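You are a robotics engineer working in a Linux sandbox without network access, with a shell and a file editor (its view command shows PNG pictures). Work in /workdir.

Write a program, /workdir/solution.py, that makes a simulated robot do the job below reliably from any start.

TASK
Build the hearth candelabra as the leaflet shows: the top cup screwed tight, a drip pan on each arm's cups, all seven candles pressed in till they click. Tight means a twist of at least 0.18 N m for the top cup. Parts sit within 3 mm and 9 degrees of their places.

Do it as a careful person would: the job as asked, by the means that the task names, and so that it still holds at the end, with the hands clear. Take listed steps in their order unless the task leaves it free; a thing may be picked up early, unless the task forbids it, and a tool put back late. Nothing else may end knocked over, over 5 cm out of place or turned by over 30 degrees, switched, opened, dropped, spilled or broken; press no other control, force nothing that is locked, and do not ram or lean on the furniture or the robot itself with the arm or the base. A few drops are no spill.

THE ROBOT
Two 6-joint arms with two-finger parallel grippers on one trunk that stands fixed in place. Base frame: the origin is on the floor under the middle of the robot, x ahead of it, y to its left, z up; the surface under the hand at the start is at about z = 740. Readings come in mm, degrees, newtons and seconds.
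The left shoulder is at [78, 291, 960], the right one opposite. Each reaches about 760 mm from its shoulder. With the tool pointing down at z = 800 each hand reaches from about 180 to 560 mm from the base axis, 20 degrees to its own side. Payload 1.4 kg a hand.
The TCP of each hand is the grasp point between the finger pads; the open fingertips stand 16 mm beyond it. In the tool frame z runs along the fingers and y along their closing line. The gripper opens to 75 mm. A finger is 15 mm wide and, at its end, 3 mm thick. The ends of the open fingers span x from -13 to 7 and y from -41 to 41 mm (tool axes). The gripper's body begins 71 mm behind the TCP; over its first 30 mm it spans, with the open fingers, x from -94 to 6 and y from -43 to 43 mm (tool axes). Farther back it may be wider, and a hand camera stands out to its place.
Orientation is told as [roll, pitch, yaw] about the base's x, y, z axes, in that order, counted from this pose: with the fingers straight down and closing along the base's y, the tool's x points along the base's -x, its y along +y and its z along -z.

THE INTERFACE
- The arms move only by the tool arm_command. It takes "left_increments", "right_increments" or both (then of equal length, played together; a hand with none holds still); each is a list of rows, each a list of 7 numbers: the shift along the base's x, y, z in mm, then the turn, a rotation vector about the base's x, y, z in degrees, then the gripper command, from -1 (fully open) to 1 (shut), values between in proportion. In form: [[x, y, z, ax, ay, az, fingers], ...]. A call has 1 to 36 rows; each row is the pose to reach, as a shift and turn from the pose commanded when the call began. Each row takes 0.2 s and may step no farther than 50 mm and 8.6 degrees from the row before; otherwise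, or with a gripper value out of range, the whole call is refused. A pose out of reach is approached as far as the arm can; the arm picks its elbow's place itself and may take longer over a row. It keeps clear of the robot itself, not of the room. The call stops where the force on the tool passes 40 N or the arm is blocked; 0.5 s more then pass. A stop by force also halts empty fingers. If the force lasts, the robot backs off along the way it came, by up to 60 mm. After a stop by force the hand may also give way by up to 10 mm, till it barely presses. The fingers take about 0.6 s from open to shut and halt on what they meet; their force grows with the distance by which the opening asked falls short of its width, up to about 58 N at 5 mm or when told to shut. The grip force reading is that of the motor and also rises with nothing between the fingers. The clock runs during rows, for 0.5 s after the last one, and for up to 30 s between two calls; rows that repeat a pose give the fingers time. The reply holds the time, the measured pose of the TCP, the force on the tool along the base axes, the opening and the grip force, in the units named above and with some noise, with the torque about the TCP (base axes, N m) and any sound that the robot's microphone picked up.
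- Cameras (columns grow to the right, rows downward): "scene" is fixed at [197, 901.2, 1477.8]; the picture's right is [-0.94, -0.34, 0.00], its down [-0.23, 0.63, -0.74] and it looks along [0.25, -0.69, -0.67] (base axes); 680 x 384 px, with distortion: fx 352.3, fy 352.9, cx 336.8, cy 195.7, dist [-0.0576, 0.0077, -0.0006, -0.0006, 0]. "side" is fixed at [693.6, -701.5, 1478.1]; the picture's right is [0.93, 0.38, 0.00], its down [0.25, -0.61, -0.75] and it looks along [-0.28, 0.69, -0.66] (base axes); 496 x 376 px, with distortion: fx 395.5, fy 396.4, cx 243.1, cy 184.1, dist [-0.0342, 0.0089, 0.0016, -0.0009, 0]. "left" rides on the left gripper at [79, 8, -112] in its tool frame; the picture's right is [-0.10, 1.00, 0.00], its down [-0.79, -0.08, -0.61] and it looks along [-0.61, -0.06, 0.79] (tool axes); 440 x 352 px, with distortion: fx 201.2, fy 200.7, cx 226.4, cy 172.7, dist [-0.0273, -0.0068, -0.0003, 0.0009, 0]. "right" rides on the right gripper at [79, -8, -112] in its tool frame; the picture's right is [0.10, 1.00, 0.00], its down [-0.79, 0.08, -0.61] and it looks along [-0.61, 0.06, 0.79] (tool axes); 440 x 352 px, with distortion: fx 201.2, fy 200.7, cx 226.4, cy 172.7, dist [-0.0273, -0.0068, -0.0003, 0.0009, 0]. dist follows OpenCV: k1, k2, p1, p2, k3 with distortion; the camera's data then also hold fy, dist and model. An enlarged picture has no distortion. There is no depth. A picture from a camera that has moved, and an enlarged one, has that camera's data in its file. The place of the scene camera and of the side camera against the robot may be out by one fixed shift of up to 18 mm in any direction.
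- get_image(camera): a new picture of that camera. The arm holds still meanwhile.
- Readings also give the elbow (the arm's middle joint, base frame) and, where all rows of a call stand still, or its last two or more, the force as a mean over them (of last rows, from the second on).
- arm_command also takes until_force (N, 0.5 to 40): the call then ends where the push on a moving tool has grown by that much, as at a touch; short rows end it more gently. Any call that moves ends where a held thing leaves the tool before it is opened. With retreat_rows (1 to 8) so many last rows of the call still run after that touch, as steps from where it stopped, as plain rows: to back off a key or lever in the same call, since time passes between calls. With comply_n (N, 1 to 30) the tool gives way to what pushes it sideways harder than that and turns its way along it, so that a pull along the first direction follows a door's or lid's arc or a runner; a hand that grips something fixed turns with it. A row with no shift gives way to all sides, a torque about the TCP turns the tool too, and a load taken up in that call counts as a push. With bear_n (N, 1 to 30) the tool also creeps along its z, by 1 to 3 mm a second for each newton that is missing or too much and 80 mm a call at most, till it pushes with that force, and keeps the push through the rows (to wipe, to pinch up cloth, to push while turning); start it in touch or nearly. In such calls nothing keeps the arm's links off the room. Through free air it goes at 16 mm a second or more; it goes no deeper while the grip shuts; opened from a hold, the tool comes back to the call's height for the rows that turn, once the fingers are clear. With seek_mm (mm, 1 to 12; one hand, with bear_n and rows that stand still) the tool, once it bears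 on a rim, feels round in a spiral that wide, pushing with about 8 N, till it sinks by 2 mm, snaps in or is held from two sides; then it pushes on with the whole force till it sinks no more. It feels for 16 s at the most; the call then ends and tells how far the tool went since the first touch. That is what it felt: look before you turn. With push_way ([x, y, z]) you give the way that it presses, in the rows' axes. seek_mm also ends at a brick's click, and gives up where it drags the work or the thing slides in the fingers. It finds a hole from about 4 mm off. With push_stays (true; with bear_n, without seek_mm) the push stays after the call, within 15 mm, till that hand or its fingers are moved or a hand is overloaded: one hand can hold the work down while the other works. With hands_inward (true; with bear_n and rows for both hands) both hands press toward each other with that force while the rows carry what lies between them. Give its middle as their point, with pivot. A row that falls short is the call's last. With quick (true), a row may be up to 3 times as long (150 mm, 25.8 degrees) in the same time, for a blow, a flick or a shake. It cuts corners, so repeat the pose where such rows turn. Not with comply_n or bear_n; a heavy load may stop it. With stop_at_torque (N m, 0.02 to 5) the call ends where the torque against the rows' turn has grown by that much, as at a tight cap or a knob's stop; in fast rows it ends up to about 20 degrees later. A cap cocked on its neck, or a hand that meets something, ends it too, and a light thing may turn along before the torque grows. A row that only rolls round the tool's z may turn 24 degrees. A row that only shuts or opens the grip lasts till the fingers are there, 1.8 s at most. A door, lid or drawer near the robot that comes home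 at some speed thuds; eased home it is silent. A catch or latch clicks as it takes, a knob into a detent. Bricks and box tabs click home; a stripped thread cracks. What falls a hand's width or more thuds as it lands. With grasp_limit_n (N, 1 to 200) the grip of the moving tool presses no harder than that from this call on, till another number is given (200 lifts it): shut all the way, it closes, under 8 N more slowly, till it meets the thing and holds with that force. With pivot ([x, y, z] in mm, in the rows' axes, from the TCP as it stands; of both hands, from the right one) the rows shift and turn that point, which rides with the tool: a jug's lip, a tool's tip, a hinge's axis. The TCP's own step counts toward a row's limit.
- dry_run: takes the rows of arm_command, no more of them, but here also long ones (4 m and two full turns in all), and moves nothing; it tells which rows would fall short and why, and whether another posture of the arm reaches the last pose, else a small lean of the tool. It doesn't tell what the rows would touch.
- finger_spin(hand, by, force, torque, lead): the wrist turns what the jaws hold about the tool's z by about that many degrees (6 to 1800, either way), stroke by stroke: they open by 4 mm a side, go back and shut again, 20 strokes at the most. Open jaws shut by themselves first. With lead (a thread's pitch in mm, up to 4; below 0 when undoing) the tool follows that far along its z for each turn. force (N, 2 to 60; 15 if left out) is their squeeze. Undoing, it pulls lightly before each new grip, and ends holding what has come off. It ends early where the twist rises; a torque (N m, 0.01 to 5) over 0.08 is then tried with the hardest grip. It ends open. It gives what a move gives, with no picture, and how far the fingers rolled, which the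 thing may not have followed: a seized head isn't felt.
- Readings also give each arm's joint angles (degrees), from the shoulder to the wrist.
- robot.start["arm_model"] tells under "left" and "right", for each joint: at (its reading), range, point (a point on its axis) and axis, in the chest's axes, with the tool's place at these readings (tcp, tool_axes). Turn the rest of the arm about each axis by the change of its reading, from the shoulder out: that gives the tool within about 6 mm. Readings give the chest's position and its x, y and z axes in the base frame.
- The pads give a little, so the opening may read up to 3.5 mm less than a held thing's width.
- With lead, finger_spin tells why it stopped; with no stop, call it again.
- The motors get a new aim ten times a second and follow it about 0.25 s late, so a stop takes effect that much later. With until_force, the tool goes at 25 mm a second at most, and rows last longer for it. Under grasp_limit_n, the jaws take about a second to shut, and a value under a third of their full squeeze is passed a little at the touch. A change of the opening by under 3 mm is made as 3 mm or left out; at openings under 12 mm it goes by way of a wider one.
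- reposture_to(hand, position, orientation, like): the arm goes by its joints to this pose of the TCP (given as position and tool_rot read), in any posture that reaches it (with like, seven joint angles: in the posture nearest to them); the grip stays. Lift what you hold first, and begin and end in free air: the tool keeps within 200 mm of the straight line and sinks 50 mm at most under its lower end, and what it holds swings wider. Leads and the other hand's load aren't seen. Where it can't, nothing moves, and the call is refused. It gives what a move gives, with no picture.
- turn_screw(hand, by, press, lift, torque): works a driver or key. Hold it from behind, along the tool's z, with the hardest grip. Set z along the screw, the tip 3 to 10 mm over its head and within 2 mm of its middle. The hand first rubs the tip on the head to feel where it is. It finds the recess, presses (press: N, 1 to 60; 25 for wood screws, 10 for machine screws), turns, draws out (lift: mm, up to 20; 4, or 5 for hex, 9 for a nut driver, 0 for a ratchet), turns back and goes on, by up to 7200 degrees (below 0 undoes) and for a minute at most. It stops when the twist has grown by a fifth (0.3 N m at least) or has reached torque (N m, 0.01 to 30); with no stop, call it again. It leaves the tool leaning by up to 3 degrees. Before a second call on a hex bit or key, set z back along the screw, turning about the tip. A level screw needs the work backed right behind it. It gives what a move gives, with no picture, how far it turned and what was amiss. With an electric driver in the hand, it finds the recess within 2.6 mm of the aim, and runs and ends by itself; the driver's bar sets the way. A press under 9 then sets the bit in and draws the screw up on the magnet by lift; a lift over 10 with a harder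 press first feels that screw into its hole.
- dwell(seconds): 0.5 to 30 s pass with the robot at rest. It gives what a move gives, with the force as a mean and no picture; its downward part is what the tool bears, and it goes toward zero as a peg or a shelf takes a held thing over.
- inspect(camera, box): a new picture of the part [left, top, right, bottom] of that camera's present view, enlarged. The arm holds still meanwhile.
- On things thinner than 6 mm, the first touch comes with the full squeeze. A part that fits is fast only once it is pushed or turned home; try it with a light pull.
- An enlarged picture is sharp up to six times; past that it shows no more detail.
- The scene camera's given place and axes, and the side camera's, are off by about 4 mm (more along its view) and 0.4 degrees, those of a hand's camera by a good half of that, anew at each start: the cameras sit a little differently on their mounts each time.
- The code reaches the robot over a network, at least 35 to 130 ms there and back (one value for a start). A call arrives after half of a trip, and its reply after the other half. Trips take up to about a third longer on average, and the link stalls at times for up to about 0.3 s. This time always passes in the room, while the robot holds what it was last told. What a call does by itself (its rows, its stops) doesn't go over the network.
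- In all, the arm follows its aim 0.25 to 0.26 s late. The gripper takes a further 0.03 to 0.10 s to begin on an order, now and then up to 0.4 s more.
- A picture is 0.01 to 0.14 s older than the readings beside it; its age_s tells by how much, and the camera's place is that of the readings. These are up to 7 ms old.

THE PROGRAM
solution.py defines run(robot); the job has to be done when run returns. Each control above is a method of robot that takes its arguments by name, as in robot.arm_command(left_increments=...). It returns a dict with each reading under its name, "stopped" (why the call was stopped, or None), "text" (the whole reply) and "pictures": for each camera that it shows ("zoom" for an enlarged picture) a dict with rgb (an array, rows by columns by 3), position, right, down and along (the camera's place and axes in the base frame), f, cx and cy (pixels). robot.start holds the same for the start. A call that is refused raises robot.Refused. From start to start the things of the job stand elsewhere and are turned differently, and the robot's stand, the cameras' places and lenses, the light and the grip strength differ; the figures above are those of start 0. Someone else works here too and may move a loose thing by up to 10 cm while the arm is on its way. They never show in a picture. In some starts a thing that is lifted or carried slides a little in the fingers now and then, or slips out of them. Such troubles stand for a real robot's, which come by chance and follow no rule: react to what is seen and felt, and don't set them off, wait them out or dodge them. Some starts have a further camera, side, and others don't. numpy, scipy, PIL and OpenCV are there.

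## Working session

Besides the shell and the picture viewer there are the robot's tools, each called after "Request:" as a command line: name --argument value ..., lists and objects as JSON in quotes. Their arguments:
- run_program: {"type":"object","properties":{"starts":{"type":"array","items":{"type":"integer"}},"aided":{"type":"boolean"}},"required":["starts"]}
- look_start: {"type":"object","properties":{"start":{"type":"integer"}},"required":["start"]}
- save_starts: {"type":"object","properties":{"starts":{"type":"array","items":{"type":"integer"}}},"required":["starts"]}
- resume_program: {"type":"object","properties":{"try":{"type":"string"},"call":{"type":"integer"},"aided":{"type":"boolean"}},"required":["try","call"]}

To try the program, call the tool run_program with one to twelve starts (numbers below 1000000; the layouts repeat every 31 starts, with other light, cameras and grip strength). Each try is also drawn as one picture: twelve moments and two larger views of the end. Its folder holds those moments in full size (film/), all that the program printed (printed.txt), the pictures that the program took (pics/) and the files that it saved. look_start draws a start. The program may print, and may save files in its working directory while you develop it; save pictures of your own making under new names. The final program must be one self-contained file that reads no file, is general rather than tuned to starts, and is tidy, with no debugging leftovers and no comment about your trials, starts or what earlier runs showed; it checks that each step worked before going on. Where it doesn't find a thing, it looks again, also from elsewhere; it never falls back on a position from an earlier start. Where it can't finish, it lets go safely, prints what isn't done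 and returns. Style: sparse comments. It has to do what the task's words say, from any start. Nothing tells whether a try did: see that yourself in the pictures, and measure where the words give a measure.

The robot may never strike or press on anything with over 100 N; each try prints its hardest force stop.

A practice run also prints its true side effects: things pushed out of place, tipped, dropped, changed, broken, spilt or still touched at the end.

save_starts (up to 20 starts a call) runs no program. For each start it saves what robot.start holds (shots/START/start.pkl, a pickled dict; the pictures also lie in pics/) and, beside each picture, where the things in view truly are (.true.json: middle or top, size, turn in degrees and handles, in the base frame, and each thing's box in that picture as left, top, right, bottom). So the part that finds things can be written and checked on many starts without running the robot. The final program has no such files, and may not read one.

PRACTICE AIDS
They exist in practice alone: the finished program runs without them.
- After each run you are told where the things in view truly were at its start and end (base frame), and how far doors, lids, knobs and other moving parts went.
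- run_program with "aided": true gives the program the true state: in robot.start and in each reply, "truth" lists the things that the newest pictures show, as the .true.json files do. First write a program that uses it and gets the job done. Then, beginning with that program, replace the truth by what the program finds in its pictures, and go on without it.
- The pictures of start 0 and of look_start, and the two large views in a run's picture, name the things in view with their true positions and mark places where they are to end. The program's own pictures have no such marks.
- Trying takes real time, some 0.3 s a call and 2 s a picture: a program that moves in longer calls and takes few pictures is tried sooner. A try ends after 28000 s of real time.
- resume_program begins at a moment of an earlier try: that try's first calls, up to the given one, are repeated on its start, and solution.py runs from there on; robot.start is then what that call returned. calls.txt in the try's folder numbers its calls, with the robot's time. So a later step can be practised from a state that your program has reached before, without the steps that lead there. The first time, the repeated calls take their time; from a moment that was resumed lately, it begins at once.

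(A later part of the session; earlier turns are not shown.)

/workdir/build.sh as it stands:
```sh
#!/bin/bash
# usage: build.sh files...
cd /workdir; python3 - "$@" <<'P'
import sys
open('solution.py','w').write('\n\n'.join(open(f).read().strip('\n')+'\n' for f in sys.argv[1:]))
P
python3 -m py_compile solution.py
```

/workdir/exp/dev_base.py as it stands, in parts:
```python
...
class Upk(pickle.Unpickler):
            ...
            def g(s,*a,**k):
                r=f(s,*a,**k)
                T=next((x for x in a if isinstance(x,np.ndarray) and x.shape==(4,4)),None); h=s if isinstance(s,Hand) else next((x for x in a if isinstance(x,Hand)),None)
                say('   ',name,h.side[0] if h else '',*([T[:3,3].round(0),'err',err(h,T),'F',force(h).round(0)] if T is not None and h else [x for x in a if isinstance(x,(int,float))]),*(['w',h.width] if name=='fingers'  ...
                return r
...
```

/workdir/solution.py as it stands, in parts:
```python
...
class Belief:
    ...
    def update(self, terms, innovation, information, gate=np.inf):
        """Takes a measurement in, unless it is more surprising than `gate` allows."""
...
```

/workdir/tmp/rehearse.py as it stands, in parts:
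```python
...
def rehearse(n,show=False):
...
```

```bash
cd /workdir && export OMP_NUM_THREADS=1 OPENBLAS_NUM_THREADS=1 && grep -E "TROUBLE|MOVE foot|INJ" runs/051_start1039/notes.txt | cut -c1-120; ./build.sh src/*.py exp/dev_base.py && cat > tmp/aside.py <<'E'
import sys; sys.path.insert(0,'/workdir/tmp')
import rehearse as r; g=r.g
ins,down=g['insert'],g['set_down']; left={'insert':1,'down':0}
def insert(b,h,s):
    if left['insert']: left.update(insert=0,down=3); raise g['Trouble']('forced')
    return ins(b,h,s)
def set_down(b,h,t):
    if left['down']:
        left['down']-=1; print('  blocked stop',t.places[0,:2,3].round()); raise g['Trouble']('blocked')
    return down(b,h,t)
g['insert'],g['set_down']=insert,set_down
for n in (16,3):
    left.update(insert=1,down=0); r.rehearse(n)
E
python3 tmp/aside.py | cut -c1-110; python3 tmp/rehearse.py 0 31 | grep -c "is built"; ./final.sh && cp solution.py tmp/final_052.py && rm -rf tmp/src_052 && cp -r src tmp/src_052 && md5sum solution.py && diff tmp/final_047.py solution.py | grep -c '^[<>]'
```

```text
[148 275s] TROUBLE the sleeve isn't where it was 
[188 349s] MOVE foot [427.12 192.68 826.35] to [380.    80.   739.33] left -0.40 0.00
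16 blocked stop [360. 500.]
  blocked stop [400. 280.]
  blocked stop [400. 600.]
The candela [395. 120.] 165 moves 4 ['top cup'] [(-3.43, 'drip pan on the short arm', '2.78'), (-2.8, 'drip pa
3 blocked stop [260. 580.]
  blocked stop [260. -20.]
  blocked stop [380. 400.]
The candela [325. 230.] -138 moves 1 ['top cup'] [(-1.72, 'sleeve 1', '0.44'), (-1.68, 'drip pan on the short 
31
unused local chart grid
unused local edges eye
2336 lines; 0 over 120; longest 120 ; comments 33
0347414e6919d73151edefcd8b112aa1  solution.py
33
```

```bash
cd /workdir; for s in 70 316; do echo == $s; grep -E "TROUBLE|MOVE foot|INJ|FIT sleeve 1" runs/050_start$s/notes.txt | cut -c1-100; done; md5sum solution.py
```

```text
== 70
[90 111s] MOVE foot [501.06   2.05 826.34] to [366.53 -12.11 739.33] left -1.17 0.69
[113 169s] INJECTED offset [ 31.53 -32.11  -0.  ]
[113 169s] FIT sleeve 1 [608.86 124.84 754.  ] left -2.54 1.00
[130 206s] TROUBLE the foot has moved 
[147 242s] MOVE foot [365.13  -6.38 826.33] to [335.    20.   739.33] right -0.52 0.11
[153 260s] TROUBLE the foot isn't where it was 
[167 265s] MOVE foot [431.32 -30.34 826.34] to [335.    20.   739.33] right -0.67 0.25
[189 322s] FIT sleeve 1 [323.49 522.11 753.96] left -1.62 0.44
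== 316
[162 286s] MOVE foot [ 406.9  -106.09  826.35] to [348.38 -54.93 739.33] right -0.40 0.00
[187 349s] INJECTED offset [ 28.38 -34.93  -0.  ]
[187 349s] FIT sleeve 1 [ 281.14 -561.25  754.01] right -1.63 0.44
[202 382s] TROUBLE the foot has moved 
[247 483s] MOVE foot [348.52 -52.54 826.35] to [320.   -20.   739.33] right -0.37 0.00
[269 533s] FIT sleeve 1 [ 280.46 -560.4   754.  ] right -1.63 0.44
0347414e6919d73151edefcd8b112aa1  solution.py
```

Request:
run_program --starts '[1042,1043,1063,1064,1065,1068,1069,1070,1076,1080,1082,1084]'

```text
start 1042: the program ran to its end; ended at 1891 s after 992 calls; force stops 0; side effects: none; picture: runs/052_start1042/film.png
truly, at the start (base frame, mm): candelabra foot middle [462.0, 41.0, 827.0], turned 119.0 degrees; brass sleeve middle [306.0, 145.0, 754.0], turned 102.0 degrees; long iron arm middle [458.0, 356.0, 760.0], turned 1.0 degrees; brass sleeve middle [627.0, 49.0, 754.0], turned -97.0 degrees; medium iron arm middle [366.0, 246.0, 760.0], turned -22.0 degrees; brass sleeve middle [332.0, -66.0, 754.0], turned -112.0 degrees; short iron arm middle [376.0, 532.0, 760.0], turned 147.0 degrees; drip pan middle [291.0, 69.0, 745.0], turned 11.0 degrees; drip pan middle [317.0, -153.0, 745.0], turned 104.0 degrees; drip pan middle [352.0, -359.0, 745.0], turned 82.0 degrees; drip pan middle [424.0, -193.0, 745.0], turned -94.0 degrees; drip pan middle [473.0, -464.0, 745.0], turned 138.0 degrees; drip pan middle [330.0, -534.0, 745.0], turned -129.0 degrees; top cup middle [598.0, 160.0, 756.0], turned 91.0 degrees; dinner candle middle [554.0, -142.0, 794.0], turned -111.0 degrees; dinner candle middle [536.0, -191.0, 794.0], turned -111.0 degrees
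truly, at the end (base frame, mm): candelabra foot middle [352.0, 41.0, 827.0], turned 104.0 degrees; brass sleeve middle [352.0, 40.0, 790.0], turned 1.0 degrees; long iron arm middle [352.0, 40.0, 824.0], turned -77.0 degrees; brass sleeve middle [352.0, 40.0, 874.0], turned -114.0 degrees; medium iron arm middle [352.0, 40.0, 866.0], turned -17.0 degrees; brass sleeve middle [352.0, 40.0, 832.0], turned -104.0 degrees; short iron arm middle [352.0, 41.0, 908.0], turned -137.0 degrees; drip pan middle [320.0, 172.0, 825.0], turned 103.0 degrees; drip pan middle [452.0, 10.0, 867.0], turned 158.0 degrees; drip pan middle [297.0, -9.0, 909.0], turned 135.0 degrees; drip pan middle [406.0, 92.0, 909.0], turned -62.0 degrees; drip pan middle [384.0, -91.0, 825.0], turned -144.0 degrees; drip pan middle [251.0, 71.0, 867.0], turned 32.0 degrees; top cup middle [352.0, 41.0, 922.0], turned -164.0 degrees; dinner candle middle [452.0, 10.0, 912.0], turned -98.0 degrees; dinner candle middle [251.0, 71.0, 912.0], turned -39.0 degrees
The candelabra is built.

start 1043: the program ran to its end; ended at 1797 s after 901 calls; force stops 0; side effects: none; picture: runs/052_start1043/film.png
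truly, at the start (base frame, mm): candelabra foot middle [554.0, 115.0, 827.0], turned -94.0 degrees; brass sleeve middle [340.0, 414.0, 754.0], turned 120.0 degrees; long iron arm middle [459.0, 311.0, 760.0], turned 0.0 degrees; brass sleeve middle [388.0, 73.0, 754.0], turned 176.0 degrees; medium iron arm middle [516.0, 238.0, 760.0], turned -7.0 degrees; brass sleeve middle [302.0, 35.0, 754.0], turned 5.0 degrees; short iron arm middle [475.0, 394.0, 760.0], turned 2.0 degrees; drip pan middle [324.0, -169.0, 745.0], turned 104.0 degrees; drip pan middle [383.0, -6.0, 745.0], turned 52.0 degrees; drip pan middle [363.0, -337.0, 745.0], turned 1.0 degrees; drip pan middle [429.0, -261.0, 745.0], turned 92.0 degrees; drip pan middle [572.0, -81.0, 745.0], turned 151.0 degrees; drip pan middle [560.0, -465.0, 745.0], turned 44.0 degrees; top cup middle [523.0, 492.0, 756.0], turned 109.0 degrees; dinner candle middle [513.0, -212.0, 794.0], turned -84.0 degrees; dinner candle middle [519.0, -264.0, 794.0], turned -84.0 degrees
truly, at the end (base frame, mm): candelabra foot middle [323.0, 19.0, 827.0], turned -120.0 degrees; brass sleeve middle [323.0, 19.0, 832.0], turned -60.0 degrees; long iron arm middle [323.0, 19.0, 824.0], turned -121.0 degrees; brass sleeve middle [323.0, 19.0, 874.0], turned -174.0 degrees; medium iron arm middle [322.0, 19.0, 866.0], turned -61.0 degrees; brass sleeve middle [323.0, 19.0, 790.0], turned -90.0 degrees; short iron arm middle [323.0, 19.0, 908.0], turned -1.0 degrees; drip pan middle [393.0, 134.0, 825.0], turned 114.0 degrees; drip pan middle [253.0, -97.0, 825.0], turned 14.0 degrees; drip pan middle [271.0, 111.0, 867.0], turned 169.0 degrees; drip pan middle [374.0, -73.0, 867.0], turned -16.0 degrees; drip pan middle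 [397.0, 17.0, 909.0], turned 174.0 degrees; drip pan middle [248.0, 19.0, 909.0], turned 112.0 degrees; top cup middle [323.0, 19.0, 922.0], turned -65.0 degrees; dinner candle middle [254.0, -97.0, 870.0], turned -122.0 degrees; dinner candle middle [248.0, 20.0, 954.0], turned -27.0 degrees
The candelabra is built.

start 1063: the program ran to its end; ended at 1848 s after 948 calls; force stops 0; side effects: none; picture: runs/052_start1063/film.png
truly, at the start (base frame, mm): candelabra foot middle [475.0, 64.0, 827.0], turned 157.0 degrees; brass sleeve middle [667.0, 349.0, 754.0], turned -164.0 degrees; long iron arm middle [435.0, 259.0, 760.0], turned -1.0 degrees; brass sleeve middle [301.0, -78.0, 754.0], turned -51.0 degrees; medium iron arm middle [442.0, 198.0, 760.0], turned 1.0 degrees; brass sleeve middle [298.0, 85.0, 754.0], turned 108.0 degrees; short iron arm middle [392.0, 354.0, 760.0], turned -178.0 degrees; drip pan middle [327.0, -305.0, 745.0], turned -83.0 degrees; drip pan middle [470.0, -253.0, 745.0], turned -103.0 degrees; drip pan middle [350.0, -399.0, 745.0], turned -40.0 degrees; drip pan middle [542.0, -163.0, 745.0], turned -147.0 degrees; drip pan middle [348.0, -548.0, 745.0], turned 9.0 degrees; drip pan middle [539.0, -537.0, 745.0], turned -39.0 degrees; top cup middle [548.0, 437.0, 756.0], turned 18.0 degrees; dinner candle middle [545.0, -262.0, 794.0], turned -88.0 degrees; dinner candle middle [547.0, -314.0, 794.0], turned -88.0 degrees
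truly, at the end (base frame, mm): candelabra foot middle [325.0, -20.0, 827.0], turned 135.0 degrees; brass sleeve middle [325.0, -20.0, 874.0], turned 105.0 degrees; long iron arm middle [325.0, -20.0, 824.0], turned -105.0 degrees; brass sleeve middle [325.0, -19.0, 790.0], turned -160.0 degrees; medium iron arm middle [325.0, -20.0, 866.0], turned -45.0 degrees; brass sleeve middle [325.0, -19.0, 832.0], turned 3.0 degrees; short iron arm middle [325.0, -20.0, 908.0], turned -163.0 degrees; drip pan middle [361.0, 111.0, 825.0], turned -30.0 degrees; drip pan middle [254.0, -42.0, 909.0], turned 179.0 degrees; drip pan middle [251.0, 56.0, 867.0], turned 58.0 degrees; drip pan middle [399.0, -94.0, 867.0], turned 108.0 degrees; drip pan middle [289.0, -149.0, 825.0], turned 71.0 degrees; drip pan middle [396.0, 3.0, 909.0], turned 27.0 degrees; top cup middle [325.0, -20.0, 922.0], turned -158.0 degrees; dinner candle middle [361.0, 111.0, 870.0], turned -43.0 degrees; dinner candle middle [288.0, -150.0, 870.0], turned -130.0 degrees
The candelabra is built.

start 1064: the program ran to its end; ended at 2103 s after 1047 calls; force stops 0; side effects: none; picture: runs/052_start1064/film.png
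truly, at the start (base frame, mm): candelabra foot middle [482.0, 140.0, 827.0], turned 156.0 degrees; brass sleeve middle [289.0, -30.0, 754.0], turned -71.0 degrees; long iron arm middle [377.0, 373.0, 760.0], turned 4.0 degrees; brass sleeve middle [402.0, 532.0, 754.0], turned -83.0 degrees; medium iron arm middle [420.0, 289.0, 760.0], turned 2.0 degrees; brass sleeve middle [342.0, 95.0, 754.0], turned -6.0 degrees; short iron arm middle [535.0, 468.0, 760.0], turned 176.0 degrees; drip pan middle [298.0, -111.0, 745.0], turned -136.0 degrees; drip pan middle [301.0, -479.0, 745.0], turned 22.0 degrees; drip pan middle [288.0, -249.0, 745.0], turned 162.0 degrees; drip pan middle [378.0, -12.0, 745.0], turned -29.0 degrees; drip pan middle [376.0, -193.0, 745.0], turned -91.0 degrees; drip pan middle [610.0, -153.0, 745.0], turned -164.0 degrees; top cup middle [266.0, 175.0, 756.0], turned 137.0 degrees; dinner candle middle [476.0, -88.0, 794.0], turned -87.0 degrees; dinner candle middle [479.0, -140.0, 794.0], turned -87.0 degrees
truly, at the end (base frame, mm): candelabra foot middle [323.0, 99.0, 827.0], turned 119.0 degrees; brass sleeve middle [323.0, 99.0, 832.0], turned -166.0 degrees; long iron arm middle [323.0, 99.0, 824.0], turned -121.0 degrees; brass sleeve middle [323.0, 98.0, 874.0], turned -153.0 degrees; medium iron arm middle [323.0, 99.0, 866.0], turned -61.0 degrees; brass sleeve middle [323.0, 99.0, 790.0], turned -117.0 degrees; short iron arm middle [323.0, 99.0, 908.0], turned 179.0 degrees; drip pan middle [393.0, 214.0, 825.0], turned -3.0 degrees; drip pan middle [249.0, 101.0, 909.0], turned -124.0 degrees; drip pan middle [252.0, -17.0, 825.0], turned 161.0 degrees; drip pan middle [373.0, 7.0, 867.0], turned -113.0 degrees; drip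 pan middle [273.0, 191.0, 867.0], turned -44.0 degrees; drip pan middle [397.0, 97.0, 909.0], turned 162.0 degrees; top cup middle [323.0, 99.0, 922.0], turned -81.0 degrees; dinner candle middle [393.0, 214.0, 870.0], turned -38.0 degrees; dinner candle middle [373.0, 7.0, 912.0], turned -61.0 degrees
The candelabra is built.

start 1065: the program ran to its end; ended at 1983 s after 952 calls; force stops 0; side effects: none; picture: runs/052_start1065/film.png
truly, at the start (base frame, mm): candelabra foot middle [500.0, 66.0, 827.0], turned -90.0 degrees; brass sleeve middle [666.0, 104.0, 754.0], turned 41.0 degrees; long iron arm middle [466.0, 380.0, 760.0], turned -3.0 degrees; brass sleeve middle [297.0, 110.0, 754.0], turned -142.0 degrees; medium iron arm middle [449.0, 314.0, 760.0], turned 0.0 degrees; brass sleeve middle [532.0, 175.0, 754.0], turned -158.0 degrees; short iron arm middle [546.0, 522.0, 760.0], turned -42.0 degrees; drip pan middle [367.0, 220.0, 745.0], turned 69.0 degrees; drip pan middle [360.0, 24.0, 745.0], turned -149.0 degrees; drip pan middle [315.0, -279.0, 745.0], turned -158.0 degrees; drip pan middle [459.0, -168.0, 745.0], turned -32.0 degrees; drip pan middle [614.0, -62.0, 745.0], turned 39.0 degrees; drip pan middle [360.0, -64.0, 745.0], turned -153.0 degrees; top cup middle [626.0, 264.0, 756.0], turned -63.0 degrees; dinner candle middle [546.0, -150.0, 794.0], turned -94.0 degrees; dinner candle middle [542.0, -202.0, 794.0], turned -94.0 degrees
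truly, at the end (base frame, mm): candelabra foot middle [325.0, 21.0, 827.0], turned -120.0 degrees; brass sleeve middle [325.0, 21.0, 874.0], turned 6.0 degrees; long iron arm middle [325.0, 21.0, 824.0], turned 59.0 degrees; brass sleeve middle [325.0, 21.0, 790.0], turned 165.0 degrees; medium iron arm middle [325.0, 21.0, 866.0], turned -61.0 degrees; brass sleeve middle [325.0, 21.0, 832.0], turned 172.0 degrees; short iron arm middle [325.0, 21.0, 908.0], turned 179.0 degrees; drip pan middle [250.0, 22.0, 909.0], turned -28.0 degrees; drip pan middle [394.0, 137.0, 825.0], turned -102.0 degrees; drip pan middle [274.0, 113.0, 867.0], turned -97.0 degrees; drip pan middle [375.0, -71.0, 867.0], turned -130.0 degrees; drip pan middle [401.0, 20.0, 909.0], turned 70.0 degrees; drip pan middle [254.0, -95.0, 825.0], turned -179.0 degrees; top cup middle [325.0, 21.0, 922.0], turned -136.0 degrees; dinner candle middle [250.0, 22.0, 954.0], turned -49.0 degrees; dinner candle middle [376.0, -71.0, 912.0], turned -61.0 degrees
The candelabra is built.

start 1068: the program ran to its end; ended at 1936 s after 944 calls; force stops 0; side effects: none; picture: runs/052_start1068/film.png
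truly, at the start (base frame, mm): candelabra foot middle [515.0, 90.0, 827.0], turned -41.0 degrees; brass sleeve middle [293.0, 402.0, 754.0], turned -179.0 degrees; long iron arm middle [478.0, 459.0, 760.0], turned -4.0 degrees; brass sleeve middle [302.0, -15.0, 754.0], turned 99.0 degrees; medium iron arm middle [466.0, 374.0, 760.0], turned 4.0 degrees; brass sleeve middle [303.0, 306.0, 754.0], turned -154.0 degrees; short iron arm middle [404.0, 636.0, 760.0], turned 127.0 degrees; drip pan middle [438.0, 257.0, 745.0], turned -179.0 degrees; drip pan middle [269.0, -239.0, 745.0], turned 154.0 degrees; drip pan middle [289.0, -408.0, 745.0], turned 98.0 degrees; drip pan middle [478.0, -363.0, 745.0], turned -113.0 degrees; drip pan middle [349.0, 172.0, 745.0], turned 90.0 degrees; drip pan middle [364.0, -282.0, 745.0], turned -156.0 degrees; top cup middle [280.0, 201.0, 756.0], turned 108.0 degrees; dinner candle middle [482.0, -64.0, 794.0], turned -99.0 degrees; dinner candle middle [474.0, -116.0, 794.0], turned -99.0 degrees
truly, at the end (base frame, mm): candelabra foot middle [313.0, 23.0, 827.0], turned -60.0 degrees; brass sleeve middle [314.0, 22.0, 832.0], turned 180.0 degrees; long iron arm middle [313.0, 23.0, 824.0], turned -120.0 degrees; brass sleeve middle [313.0, 23.0, 874.0], turned -12.0 degrees; medium iron arm middle [313.0, 23.0, 866.0], turned -60.0 degrees; brass sleeve middle [313.0, 23.0, 790.0], turned -107.0 degrees; short iron arm middle [313.0, 23.0, 908.0], turned -1.0 degrees; drip pan middle [382.0, 139.0, 825.0], turned -165.0 degrees; drip pan middle [388.0, 22.0, 909.0], turned 128.0 degrees; drip pan middle [366.0, -68.0, 867.0], turned 108.0 degrees; drip pan middle [261.0, 115.0, 867.0], turned 64.0 degrees; drip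 pan middle [245.0, -93.0, 825.0], turned 40.0 degrees; drip pan middle [238.0, 23.0, 909.0], turned -110.0 degrees; top cup middle [313.0, 23.0, 922.0], turned -58.0 degrees; dinner candle middle [382.0, 140.0, 870.0], turned -46.0 degrees; dinner candle middle [388.0, 22.0, 954.0], turned -72.0 degrees
The candelabra is built.

start 1069: the program ran to its end; ended at 1691 s after 835 calls; force stops 0; side effects: none; picture: runs/052_start1069/film.png
truly, at the start (base frame, mm): candelabra foot middle [485.0, 217.0, 827.0], turned 171.0 degrees; brass sleeve middle [371.0, 264.0, 754.0], turned 26.0 degrees; long iron arm middle [519.0, 486.0, 760.0], turned -179.0 degrees; brass sleeve middle [293.0, 296.0, 754.0], turned 161.0 degrees; medium iron arm middle [489.0, 393.0, 760.0], turned 11.0 degrees; brass sleeve middle [678.0, 246.0, 754.0], turned 42.0 degrees; short iron arm middle [458.0, 626.0, 760.0], turned -128.0 degrees; drip pan middle [320.0, 74.0, 745.0], turned -119.0 degrees; drip pan middle [445.0, -147.0, 745.0], turned 28.0 degrees; drip pan middle [332.0, -225.0, 745.0], turned 152.0 degrees; drip pan middle [423.0, 18.0, 745.0], turned -163.0 degrees; drip pan middle [341.0, -126.0, 745.0], turned -177.0 degrees; drip pan middle [397.0, -328.0, 745.0], turned 156.0 degrees; top cup middle [562.0, 85.0, 756.0], turned 78.0 degrees; dinner candle middle [557.0, -7.0, 794.0], turned -82.0 degrees; dinner candle middle [565.0, -58.0, 794.0], turned -82.0 degrees
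truly, at the end (base frame, mm): candelabra foot middle [331.0, 42.0, 827.0], turned 120.0 degrees; brass sleeve middle [331.0, 43.0, 790.0], turned -95.0 degrees; long iron arm middle [331.0, 42.0, 824.0], turned 58.0 degrees; brass sleeve middle [331.0, 43.0, 832.0], turned 30.0 degrees; medium iron arm middle [331.0, 42.0, 866.0], turned -60.0 degrees; brass sleeve middle [330.0, 42.0, 874.0], turned 9.0 degrees; short iron arm middle [331.0, 42.0, 908.0], turned 179.0 degrees; drip pan middle [403.0, 157.0, 825.0], turned -84.0 degrees; drip pan middle [383.0, -49.0, 867.0], turned -19.0 degrees; drip pan middle [279.0, 134.0, 867.0], turned -162.0 degrees; drip pan middle [259.0, -71.0, 825.0], turned 148.0 degrees; drip pan middle [405.0, 42.0, 909.0], turned -142.0 degrees; drip pan middle [256.0, 43.0, 909.0], turned -37.0 degrees; top cup middle [331.0, 42.0, 922.0], turned 47.0 degrees; dinner candle middle [403.0, 157.0, 870.0], turned -74.0 degrees; dinner candle middle [383.0, -49.0, 912.0], turned -72.0 degrees
The candelabra is built.

start 1070: the program ran to its end; ended at 1808 s after 878 calls; force stops 0; side effects: none; picture: runs/052_start1070/film.png
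truly, at the start (base frame, mm): candelabra foot middle [426.0, 191.0, 827.0], turned -100.0 degrees; brass sleeve middle [313.0, 126.0, 754.0], turned 10.0 degrees; long iron arm middle [470.0, 398.0, 760.0], turned -2.0 degrees; brass sleeve middle [413.0, 456.0, 754.0], turned 175.0 degrees; medium iron arm middle [482.0, 328.0, 760.0], turned -3.0 degrees; brass sleeve middle [488.0, 5.0, 754.0], turned -14.0 degrees; short iron arm middle [560.0, 563.0, 760.0], turned 13.0 degrees; drip pan middle [418.0, 47.0, 745.0], turned 44.0 degrees; drip pan middle [398.0, -42.0, 745.0], turned 178.0 degrees; drip pan middle [493.0, -400.0, 745.0], turned -165.0 degrees; drip pan middle [642.0, 25.0, 745.0], turned 121.0 degrees; drip pan middle [395.0, -372.0, 745.0], turned -115.0 degrees; drip pan middle [677.0, -65.0, 745.0], turned 49.0 degrees; top cup middle [592.0, 240.0, 756.0], turned 152.0 degrees; dinner candle middle [535.0, -112.0, 794.0], turned -103.0 degrees; dinner candle middle [523.0, -163.0, 794.0], turned -103.0 degrees
truly, at the end (base frame, mm): candelabra foot middle [382.0, 97.0, 827.0], turned -61.0 degrees; brass sleeve middle [382.0, 97.0, 874.0], turned 44.0 degrees; long iron arm middle [382.0, 97.0, 824.0], turned -2.0 degrees; brass sleeve middle [383.0, 97.0, 790.0], turned 77.0 degrees; medium iron arm middle [383.0, 97.0, 866.0], turned -122.0 degrees; brass sleeve middle [382.0, 97.0, 832.0], turned -4.0 degrees; short iron arm middle [383.0, 97.0, 908.0], turned -62.0 degrees; drip pan middle [439.0, 187.0, 867.0], turned -23.0 degrees; drip pan middle [518.0, 93.0, 825.0], turned 152.0 degrees; drip pan middle [327.0, 8.0, 867.0], turned -155.0 degrees; drip pan middle [347.0, 163.0, 909.0], turned 96.0 degrees; drip pan middle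 [248.0, 100.0, 825.0], turned 50.0 degrees; drip pan middle [418.0, 31.0, 909.0], turned 117.0 degrees; top cup middle [382.0, 97.0, 922.0], turned -1.0 degrees; dinner candle middle [517.0, 93.0, 870.0], turned -110.0 degrees; dinner candle middle [327.0, 8.0, 912.0], turned -50.0 degrees
The candelabra is built.

start 1076: the program ran to its end; ended at 1921 s after 960 calls; force stops 0; side effects: none; picture: runs/052_start1076/film.png
truly, at the start (base frame, mm): candelabra foot middle [345.0, 197.0, 827.0], turned -90.0 degrees; brass sleeve middle [520.0, 137.0, 754.0], turned -156.0 degrees; long iron arm middle [446.0, 477.0, 760.0], turned 5.0 degrees; brass sleeve middle [483.0, 25.0, 754.0], turned -163.0 degrees; medium iron arm middle [448.0, 407.0, 760.0], turned 0.0 degrees; brass sleeve middle [338.0, 622.0, 754.0], turned -80.0 degrees; short iron arm middle [546.0, 604.0, 760.0], turned 11.0 degrees; drip pan middle [372.0, 45.0, 745.0], turned 16.0 degrees; drip pan middle [427.0, -298.0, 745.0], turned 40.0 degrees; drip pan middle [385.0, -63.0, 745.0], turned -119.0 degrees; drip pan middle [327.0, -147.0, 745.0], turned -18.0 degrees; drip pan middle [628.0, 56.0, 745.0], turned -165.0 degrees; drip pan middle [336.0, -333.0, 745.0], turned -31.0 degrees; top cup middle [633.0, 354.0, 756.0], turned -41.0 degrees; dinner candle middle [509.0, -36.0, 794.0], turned -93.0 degrees; dinner candle middle [506.0, -88.0, 794.0], turned -93.0 degrees
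truly, at the end (base frame, mm): candelabra foot middle [320.0, 41.0, 827.0], turned -120.0 degrees; brass sleeve middle [321.0, 41.0, 832.0], turned 171.0 degrees; long iron arm middle [321.0, 41.0, 824.0], turned -120.0 degrees; brass sleeve middle [321.0, 41.0, 874.0], turned 87.0 degrees; medium iron arm middle [320.0, 41.0, 866.0], turned -61.0 degrees; brass sleeve middle [320.0, 42.0, 790.0], turned 30.0 degrees; short iron arm middle [320.0, 41.0, 908.0], turned -1.0 degrees; drip pan middle [388.0, 158.0, 825.0], turned 62.0 degrees; drip pan middle [372.0, -50.0, 867.0], turned -21.0 degrees; drip pan middle [253.0, -75.0, 825.0], turned -168.0 degrees; drip pan middle [245.0, 43.0, 909.0], turned 29.0 degrees; drip pan middle [396.0, 39.0, 909.0], turned -177.0 degrees; drip pan middle [270.0, 134.0, 867.0], turned 52.0 degrees; top cup middle [320.0, 41.0, 922.0], turned 124.0 degrees; dinner candle middle [388.0, 158.0, 870.0], turned -60.0 degrees; dinner candle middle [372.0, -50.0, 912.0], turned -87.0 degrees
The candelabra is built.

start 1080: the program ran to its end; ended at 2071 s after 977 calls; force stops 0; side effects: none; picture: runs/052_start1080/film.png
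truly, at the start (base frame, mm): candelabra foot middle [638.0, 125.0, 827.0], turned -53.0 degrees; brass sleeve middle [409.0, 33.0, 754.0], turned 64.0 degrees; long iron arm middle [480.0, 433.0, 760.0], turned 0.0 degrees; brass sleeve middle [512.0, 291.0, 754.0], turned -164.0 degrees; medium iron arm middle [505.0, 346.0, 760.0], turned 1.0 degrees; brass sleeve middle [338.0, 216.0, 754.0], turned 89.0 degrees; short iron arm middle [486.0, 568.0, 760.0], turned -12.0 degrees; drip pan middle [622.0, -47.0, 745.0], turned 92.0 degrees; drip pan middle [480.0, -397.0, 745.0], turned -93.0 degrees; drip pan middle [407.0, -206.0, 745.0], turned -10.0 degrees; drip pan middle [456.0, 177.0, 745.0], turned -3.0 degrees; drip pan middle [355.0, 145.0, 745.0], turned -150.0 degrees; drip pan middle [576.0, -341.0, 745.0], turned -39.0 degrees; top cup middle [717.0, 327.0, 756.0], turned -156.0 degrees; dinner candle middle [485.0, -36.0, 794.0], turned -88.0 degrees; dinner candle middle [487.0, -88.0, 794.0], turned -88.0 degrees
truly, at the end (base frame, mm): candelabra foot middle [386.0, 160.0, 827.0], turned -61.0 degrees; brass sleeve middle [386.0, 160.0, 832.0], turned 52.0 degrees; long iron arm middle [386.0, 160.0, 824.0], turned -1.0 degrees; brass sleeve middle [386.0, 160.0, 874.0], turned -152.0 degrees; medium iron arm middle [386.0, 160.0, 866.0], turned 59.0 degrees; brass sleeve middle [386.0, 160.0, 790.0], turned -24.0 degrees; short iron arm middle [386.0, 160.0, 908.0], turned -62.0 degrees; drip pan middle [521.0, 157.0, 825.0], turned 99.0 degrees; drip pan middle [350.0, 226.0, 909.0], turned -8.0 degrees; drip pan middle [442.0, 249.0, 867.0], turned 67.0 degrees; drip pan middle [251.0, 163.0, 825.0], turned -40.0 degrees; drip pan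 middle [331.0, 70.0, 867.0], turned 113.0 degrees; drip pan middle [423.0, 94.0, 909.0], turned 20.0 degrees; top cup middle [386.0, 160.0, 922.0], turned -8.0 degrees; dinner candle middle [521.0, 157.0, 870.0], turned -73.0 degrees; dinner candle middle [441.0, 249.0, 912.0], turned -50.0 degrees
The candelabra is built.

start 1082: the program ran to its end; ended at 2001 s after 979 calls; force stops 0; side effects: none; picture: runs/052_start1082/film.png
truly, at the start (base frame, mm): candelabra foot middle [474.0, 250.0, 827.0], turned 101.0 degrees; brass sleeve middle [282.0, 337.0, 754.0], turned -7.0 degrees; long iron arm middle [589.0, 482.0, 760.0], turned 1.0 degrees; brass sleeve middle [270.0, 182.0, 754.0], turned 169.0 degrees; medium iron arm middle [466.0, 676.0, 760.0], turned -1.0 degrees; brass sleeve middle [351.0, 327.0, 754.0], turned 178.0 degrees; short iron arm middle [329.0, 559.0, 760.0], turned -7.0 degrees; drip pan middle [543.0, -201.0, 745.0], turned -24.0 degrees; drip pan middle [421.0, -153.0, 745.0], turned 9.0 degrees; drip pan middle [400.0, -356.0, 745.0], turned -10.0 degrees; drip pan middle [342.0, 188.0, 745.0], turned -109.0 degrees; drip pan middle [277.0, 94.0, 745.0], turned 153.0 degrees; drip pan middle [341.0, -19.0, 745.0], turned -52.0 degrees; top cup middle [424.0, 113.0, 756.0], turned 0.0 degrees; dinner candle middle [500.0, 62.0, 794.0], turned -94.0 degrees; dinner candle middle [496.0, 10.0, 794.0], turned -94.0 degrees
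truly, at the end (base frame, mm): candelabra foot middle [321.0, 158.0, 827.0], turned 60.0 degrees; brass sleeve middle [321.0, 158.0, 832.0], turned -139.0 degrees; long iron arm middle [321.0, 158.0, 824.0], turned 60.0 degrees; brass sleeve middle [321.0, 158.0, 874.0], turned 168.0 degrees; medium iron arm middle [321.0, 158.0, 866.0], turned -60.0 degrees; brass sleeve middle [321.0, 158.0, 790.0], turned 70.0 degrees; short iron arm middle [321.0, 158.0, 908.0], turned 0.0 degrees; drip pan middle [374.0, 68.0, 867.0], turned 26.0 degrees; drip pan middle [270.0, 248.0, 867.0], turned 33.0 degrees; drip pan middle [396.0, 159.0, 909.0], turned 28.0 degrees; drip pan middle [246.0, 158.0, 909.0], turned -108.0 degrees; drip pan middle [389.0, 274.0, 825.0], turned -77.0 degrees; drip pan middle [253.0, 41.0, 825.0], turned -76.0 degrees; top cup middle [321.0, 158.0, 922.0], turned -95.0 degrees; dinner candle middle [389.0, 274.0, 870.0], turned -84.0 degrees; dinner candle middle [269.0, 249.0, 912.0], turned -133.0 degrees
The candelabra is built.

start 1084: the program ran to its end; ended at 1854 s after 938 calls; force stops 0; side effects: none; picture: runs/052_start1084/film.png
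truly, at the start (base frame, mm): candelabra foot middle [558.0, -88.0, 827.0], turned 20.0 degrees; brass sleeve middle [419.0, 70.0, 754.0], turned 165.0 degrees; long iron arm middle [485.0, 283.0, 760.0], turned 3.0 degrees; brass sleeve middle [373.0, 28.0, 754.0], turned -169.0 degrees; medium iron arm middle [406.0, 216.0, 760.0], turned -1.0 degrees; brass sleeve middle [579.0, 89.0, 754.0], turned -130.0 degrees; short iron arm middle [468.0, 454.0, 760.0], turned 27.0 degrees; drip pan middle [319.0, -245.0, 745.0], turned 144.0 degrees; drip pan middle [346.0, -160.0, 745.0], turned -165.0 degrees; drip pan middle [431.0, -228.0, 745.0], turned -62.0 degrees; drip pan middle [355.0, -65.0, 745.0], turned -72.0 degrees; drip pan middle [416.0, -326.0, 745.0], turned -73.0 degrees; drip pan middle [525.0, -555.0, 745.0], turned -54.0 degrees; top cup middle [330.0, 79.0, 756.0], turned -8.0 degrees; dinner candle middle [535.0, -289.0, 794.0], turned -89.0 degrees; dinner candle middle [536.0, -341.0, 794.0], turned -89.0 degrees
truly, at the end (base frame, mm): candelabra foot middle [331.0, 23.0, 827.0], turned 0.0 degrees; brass sleeve middle [331.0, 23.0, 832.0], turned 165.0 degrees; long iron arm middle [331.0, 23.0, 824.0], turned 60.0 degrees; brass sleeve middle [332.0, 23.0, 790.0], turned 95.0 degrees; medium iron arm middle [331.0, 23.0, 866.0], turned -60.0 degrees; brass sleeve middle [331.0, 22.0, 874.0], turned -161.0 degrees; short iron arm middle [331.0, 22.0, 908.0], turned -1.0 degrees; drip pan middle [384.0, -69.0, 867.0], turned 123.0 degrees; drip pan middle [400.0, 139.0, 825.0], turned -93.0 degrees; drip pan middle [256.0, 23.0, 909.0], turned 71.0 degrees; drip pan middle [262.0, -94.0, 825.0], turned -97.0 degrees; drip pan middle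 [278.0, 113.0, 867.0], turned -4.0 degrees; drip pan middle [406.0, 22.0, 909.0], turned 16.0 degrees; top cup middle [331.0, 23.0, 922.0], turned 125.0 degrees; dinner candle middle [263.0, -94.0, 870.0], turned -119.0 degrees; dinner candle middle [279.0, 114.0, 912.0], turned -24.0 degrees
The candelabra is built.
```

```bash
cd /workdir; md5sum solution.py tmp/final_052.py; wc solution.py; ls runs | grep '^052'; ls runs/052_start1042 | head -20; ls runs/052_start1042/film | tail -4
```

```text
0347414e6919d73151edefcd8b112aa1  solution.py
0347414e6919d73151edefcd8b112aa1  tmp/final_052.py
  2336  13899 108085 solution.py
052_start1042
052_start1043
052_start1063
052_start1064
052_start1065
052_start1068
052_start1069
052_start1070
052_start1076
052_start1080
052_start1082
052_start1084
calls.txt
film
film.png
pics
printed.txt
solution.py
08_1086s.png
09_1277s.png
10_1590s.png
11_1891s.png
```

```bash
cd /workdir; export OMP_NUM_THREADS=1; rm -f tmp/ev?.png; timeout 500 python3 tmp/events.py 052 1042 1043 1063 1064 1065 1068 1069 1070 1076 1080 1082 1084; ls tmp/ev*.png; cat tmp/events.py
```

```text
14
tmp/ev0.png
tmp/ev1.png
"""events.py RUN start... : pictures round each recovery of a final-build run -> tmp/ev0.png, ev1.png"""
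import glob,os,sys
from PIL import Image,ImageDraw
rows=[]
for n in sys.argv[2:]:
    d=f'runs/{sys.argv[1]}_start{n}'; L=[l.split() for l in open(d+'/calls.txt') if l[0].isdigit()]
    P=[f for k,f in sorted((int(os.path.basename(f).split('_')[0]),f) for f in glob.glob(d+'/pics/*.png')) if k]
    C=[l for l in L if l[3] in('get_image','inspect')]; assert len(C)==len(P)
    last=None
    for i,l in enumerate(C):
        if l[3]=='get_image':
            if last is not None and float(l[1])-last>25: rows.append((n,[(C[j][0],P[j]) for j in range(i-3,i+2)]))
            last=float(l[1])
W,H=290,232
for part in range((len(rows)+8)//9):
    E=rows[part*9:part*9+9]; S=Image.new('RGB',(5*W,len(E)*H))
    for i,(n,sel) in enumerate(E):
        for j,(k,f) in enumerate(sel):
            im=Image.open(f).convert('RGB').resize((W,H)); ImageDraw.Draw(im).text((4,4),f'{n} call {k}',fill='yellow'); S.paste(im,(j*W,i*H))
    S.save(f'tmp/ev{part}.png')
print(len(rows))
```

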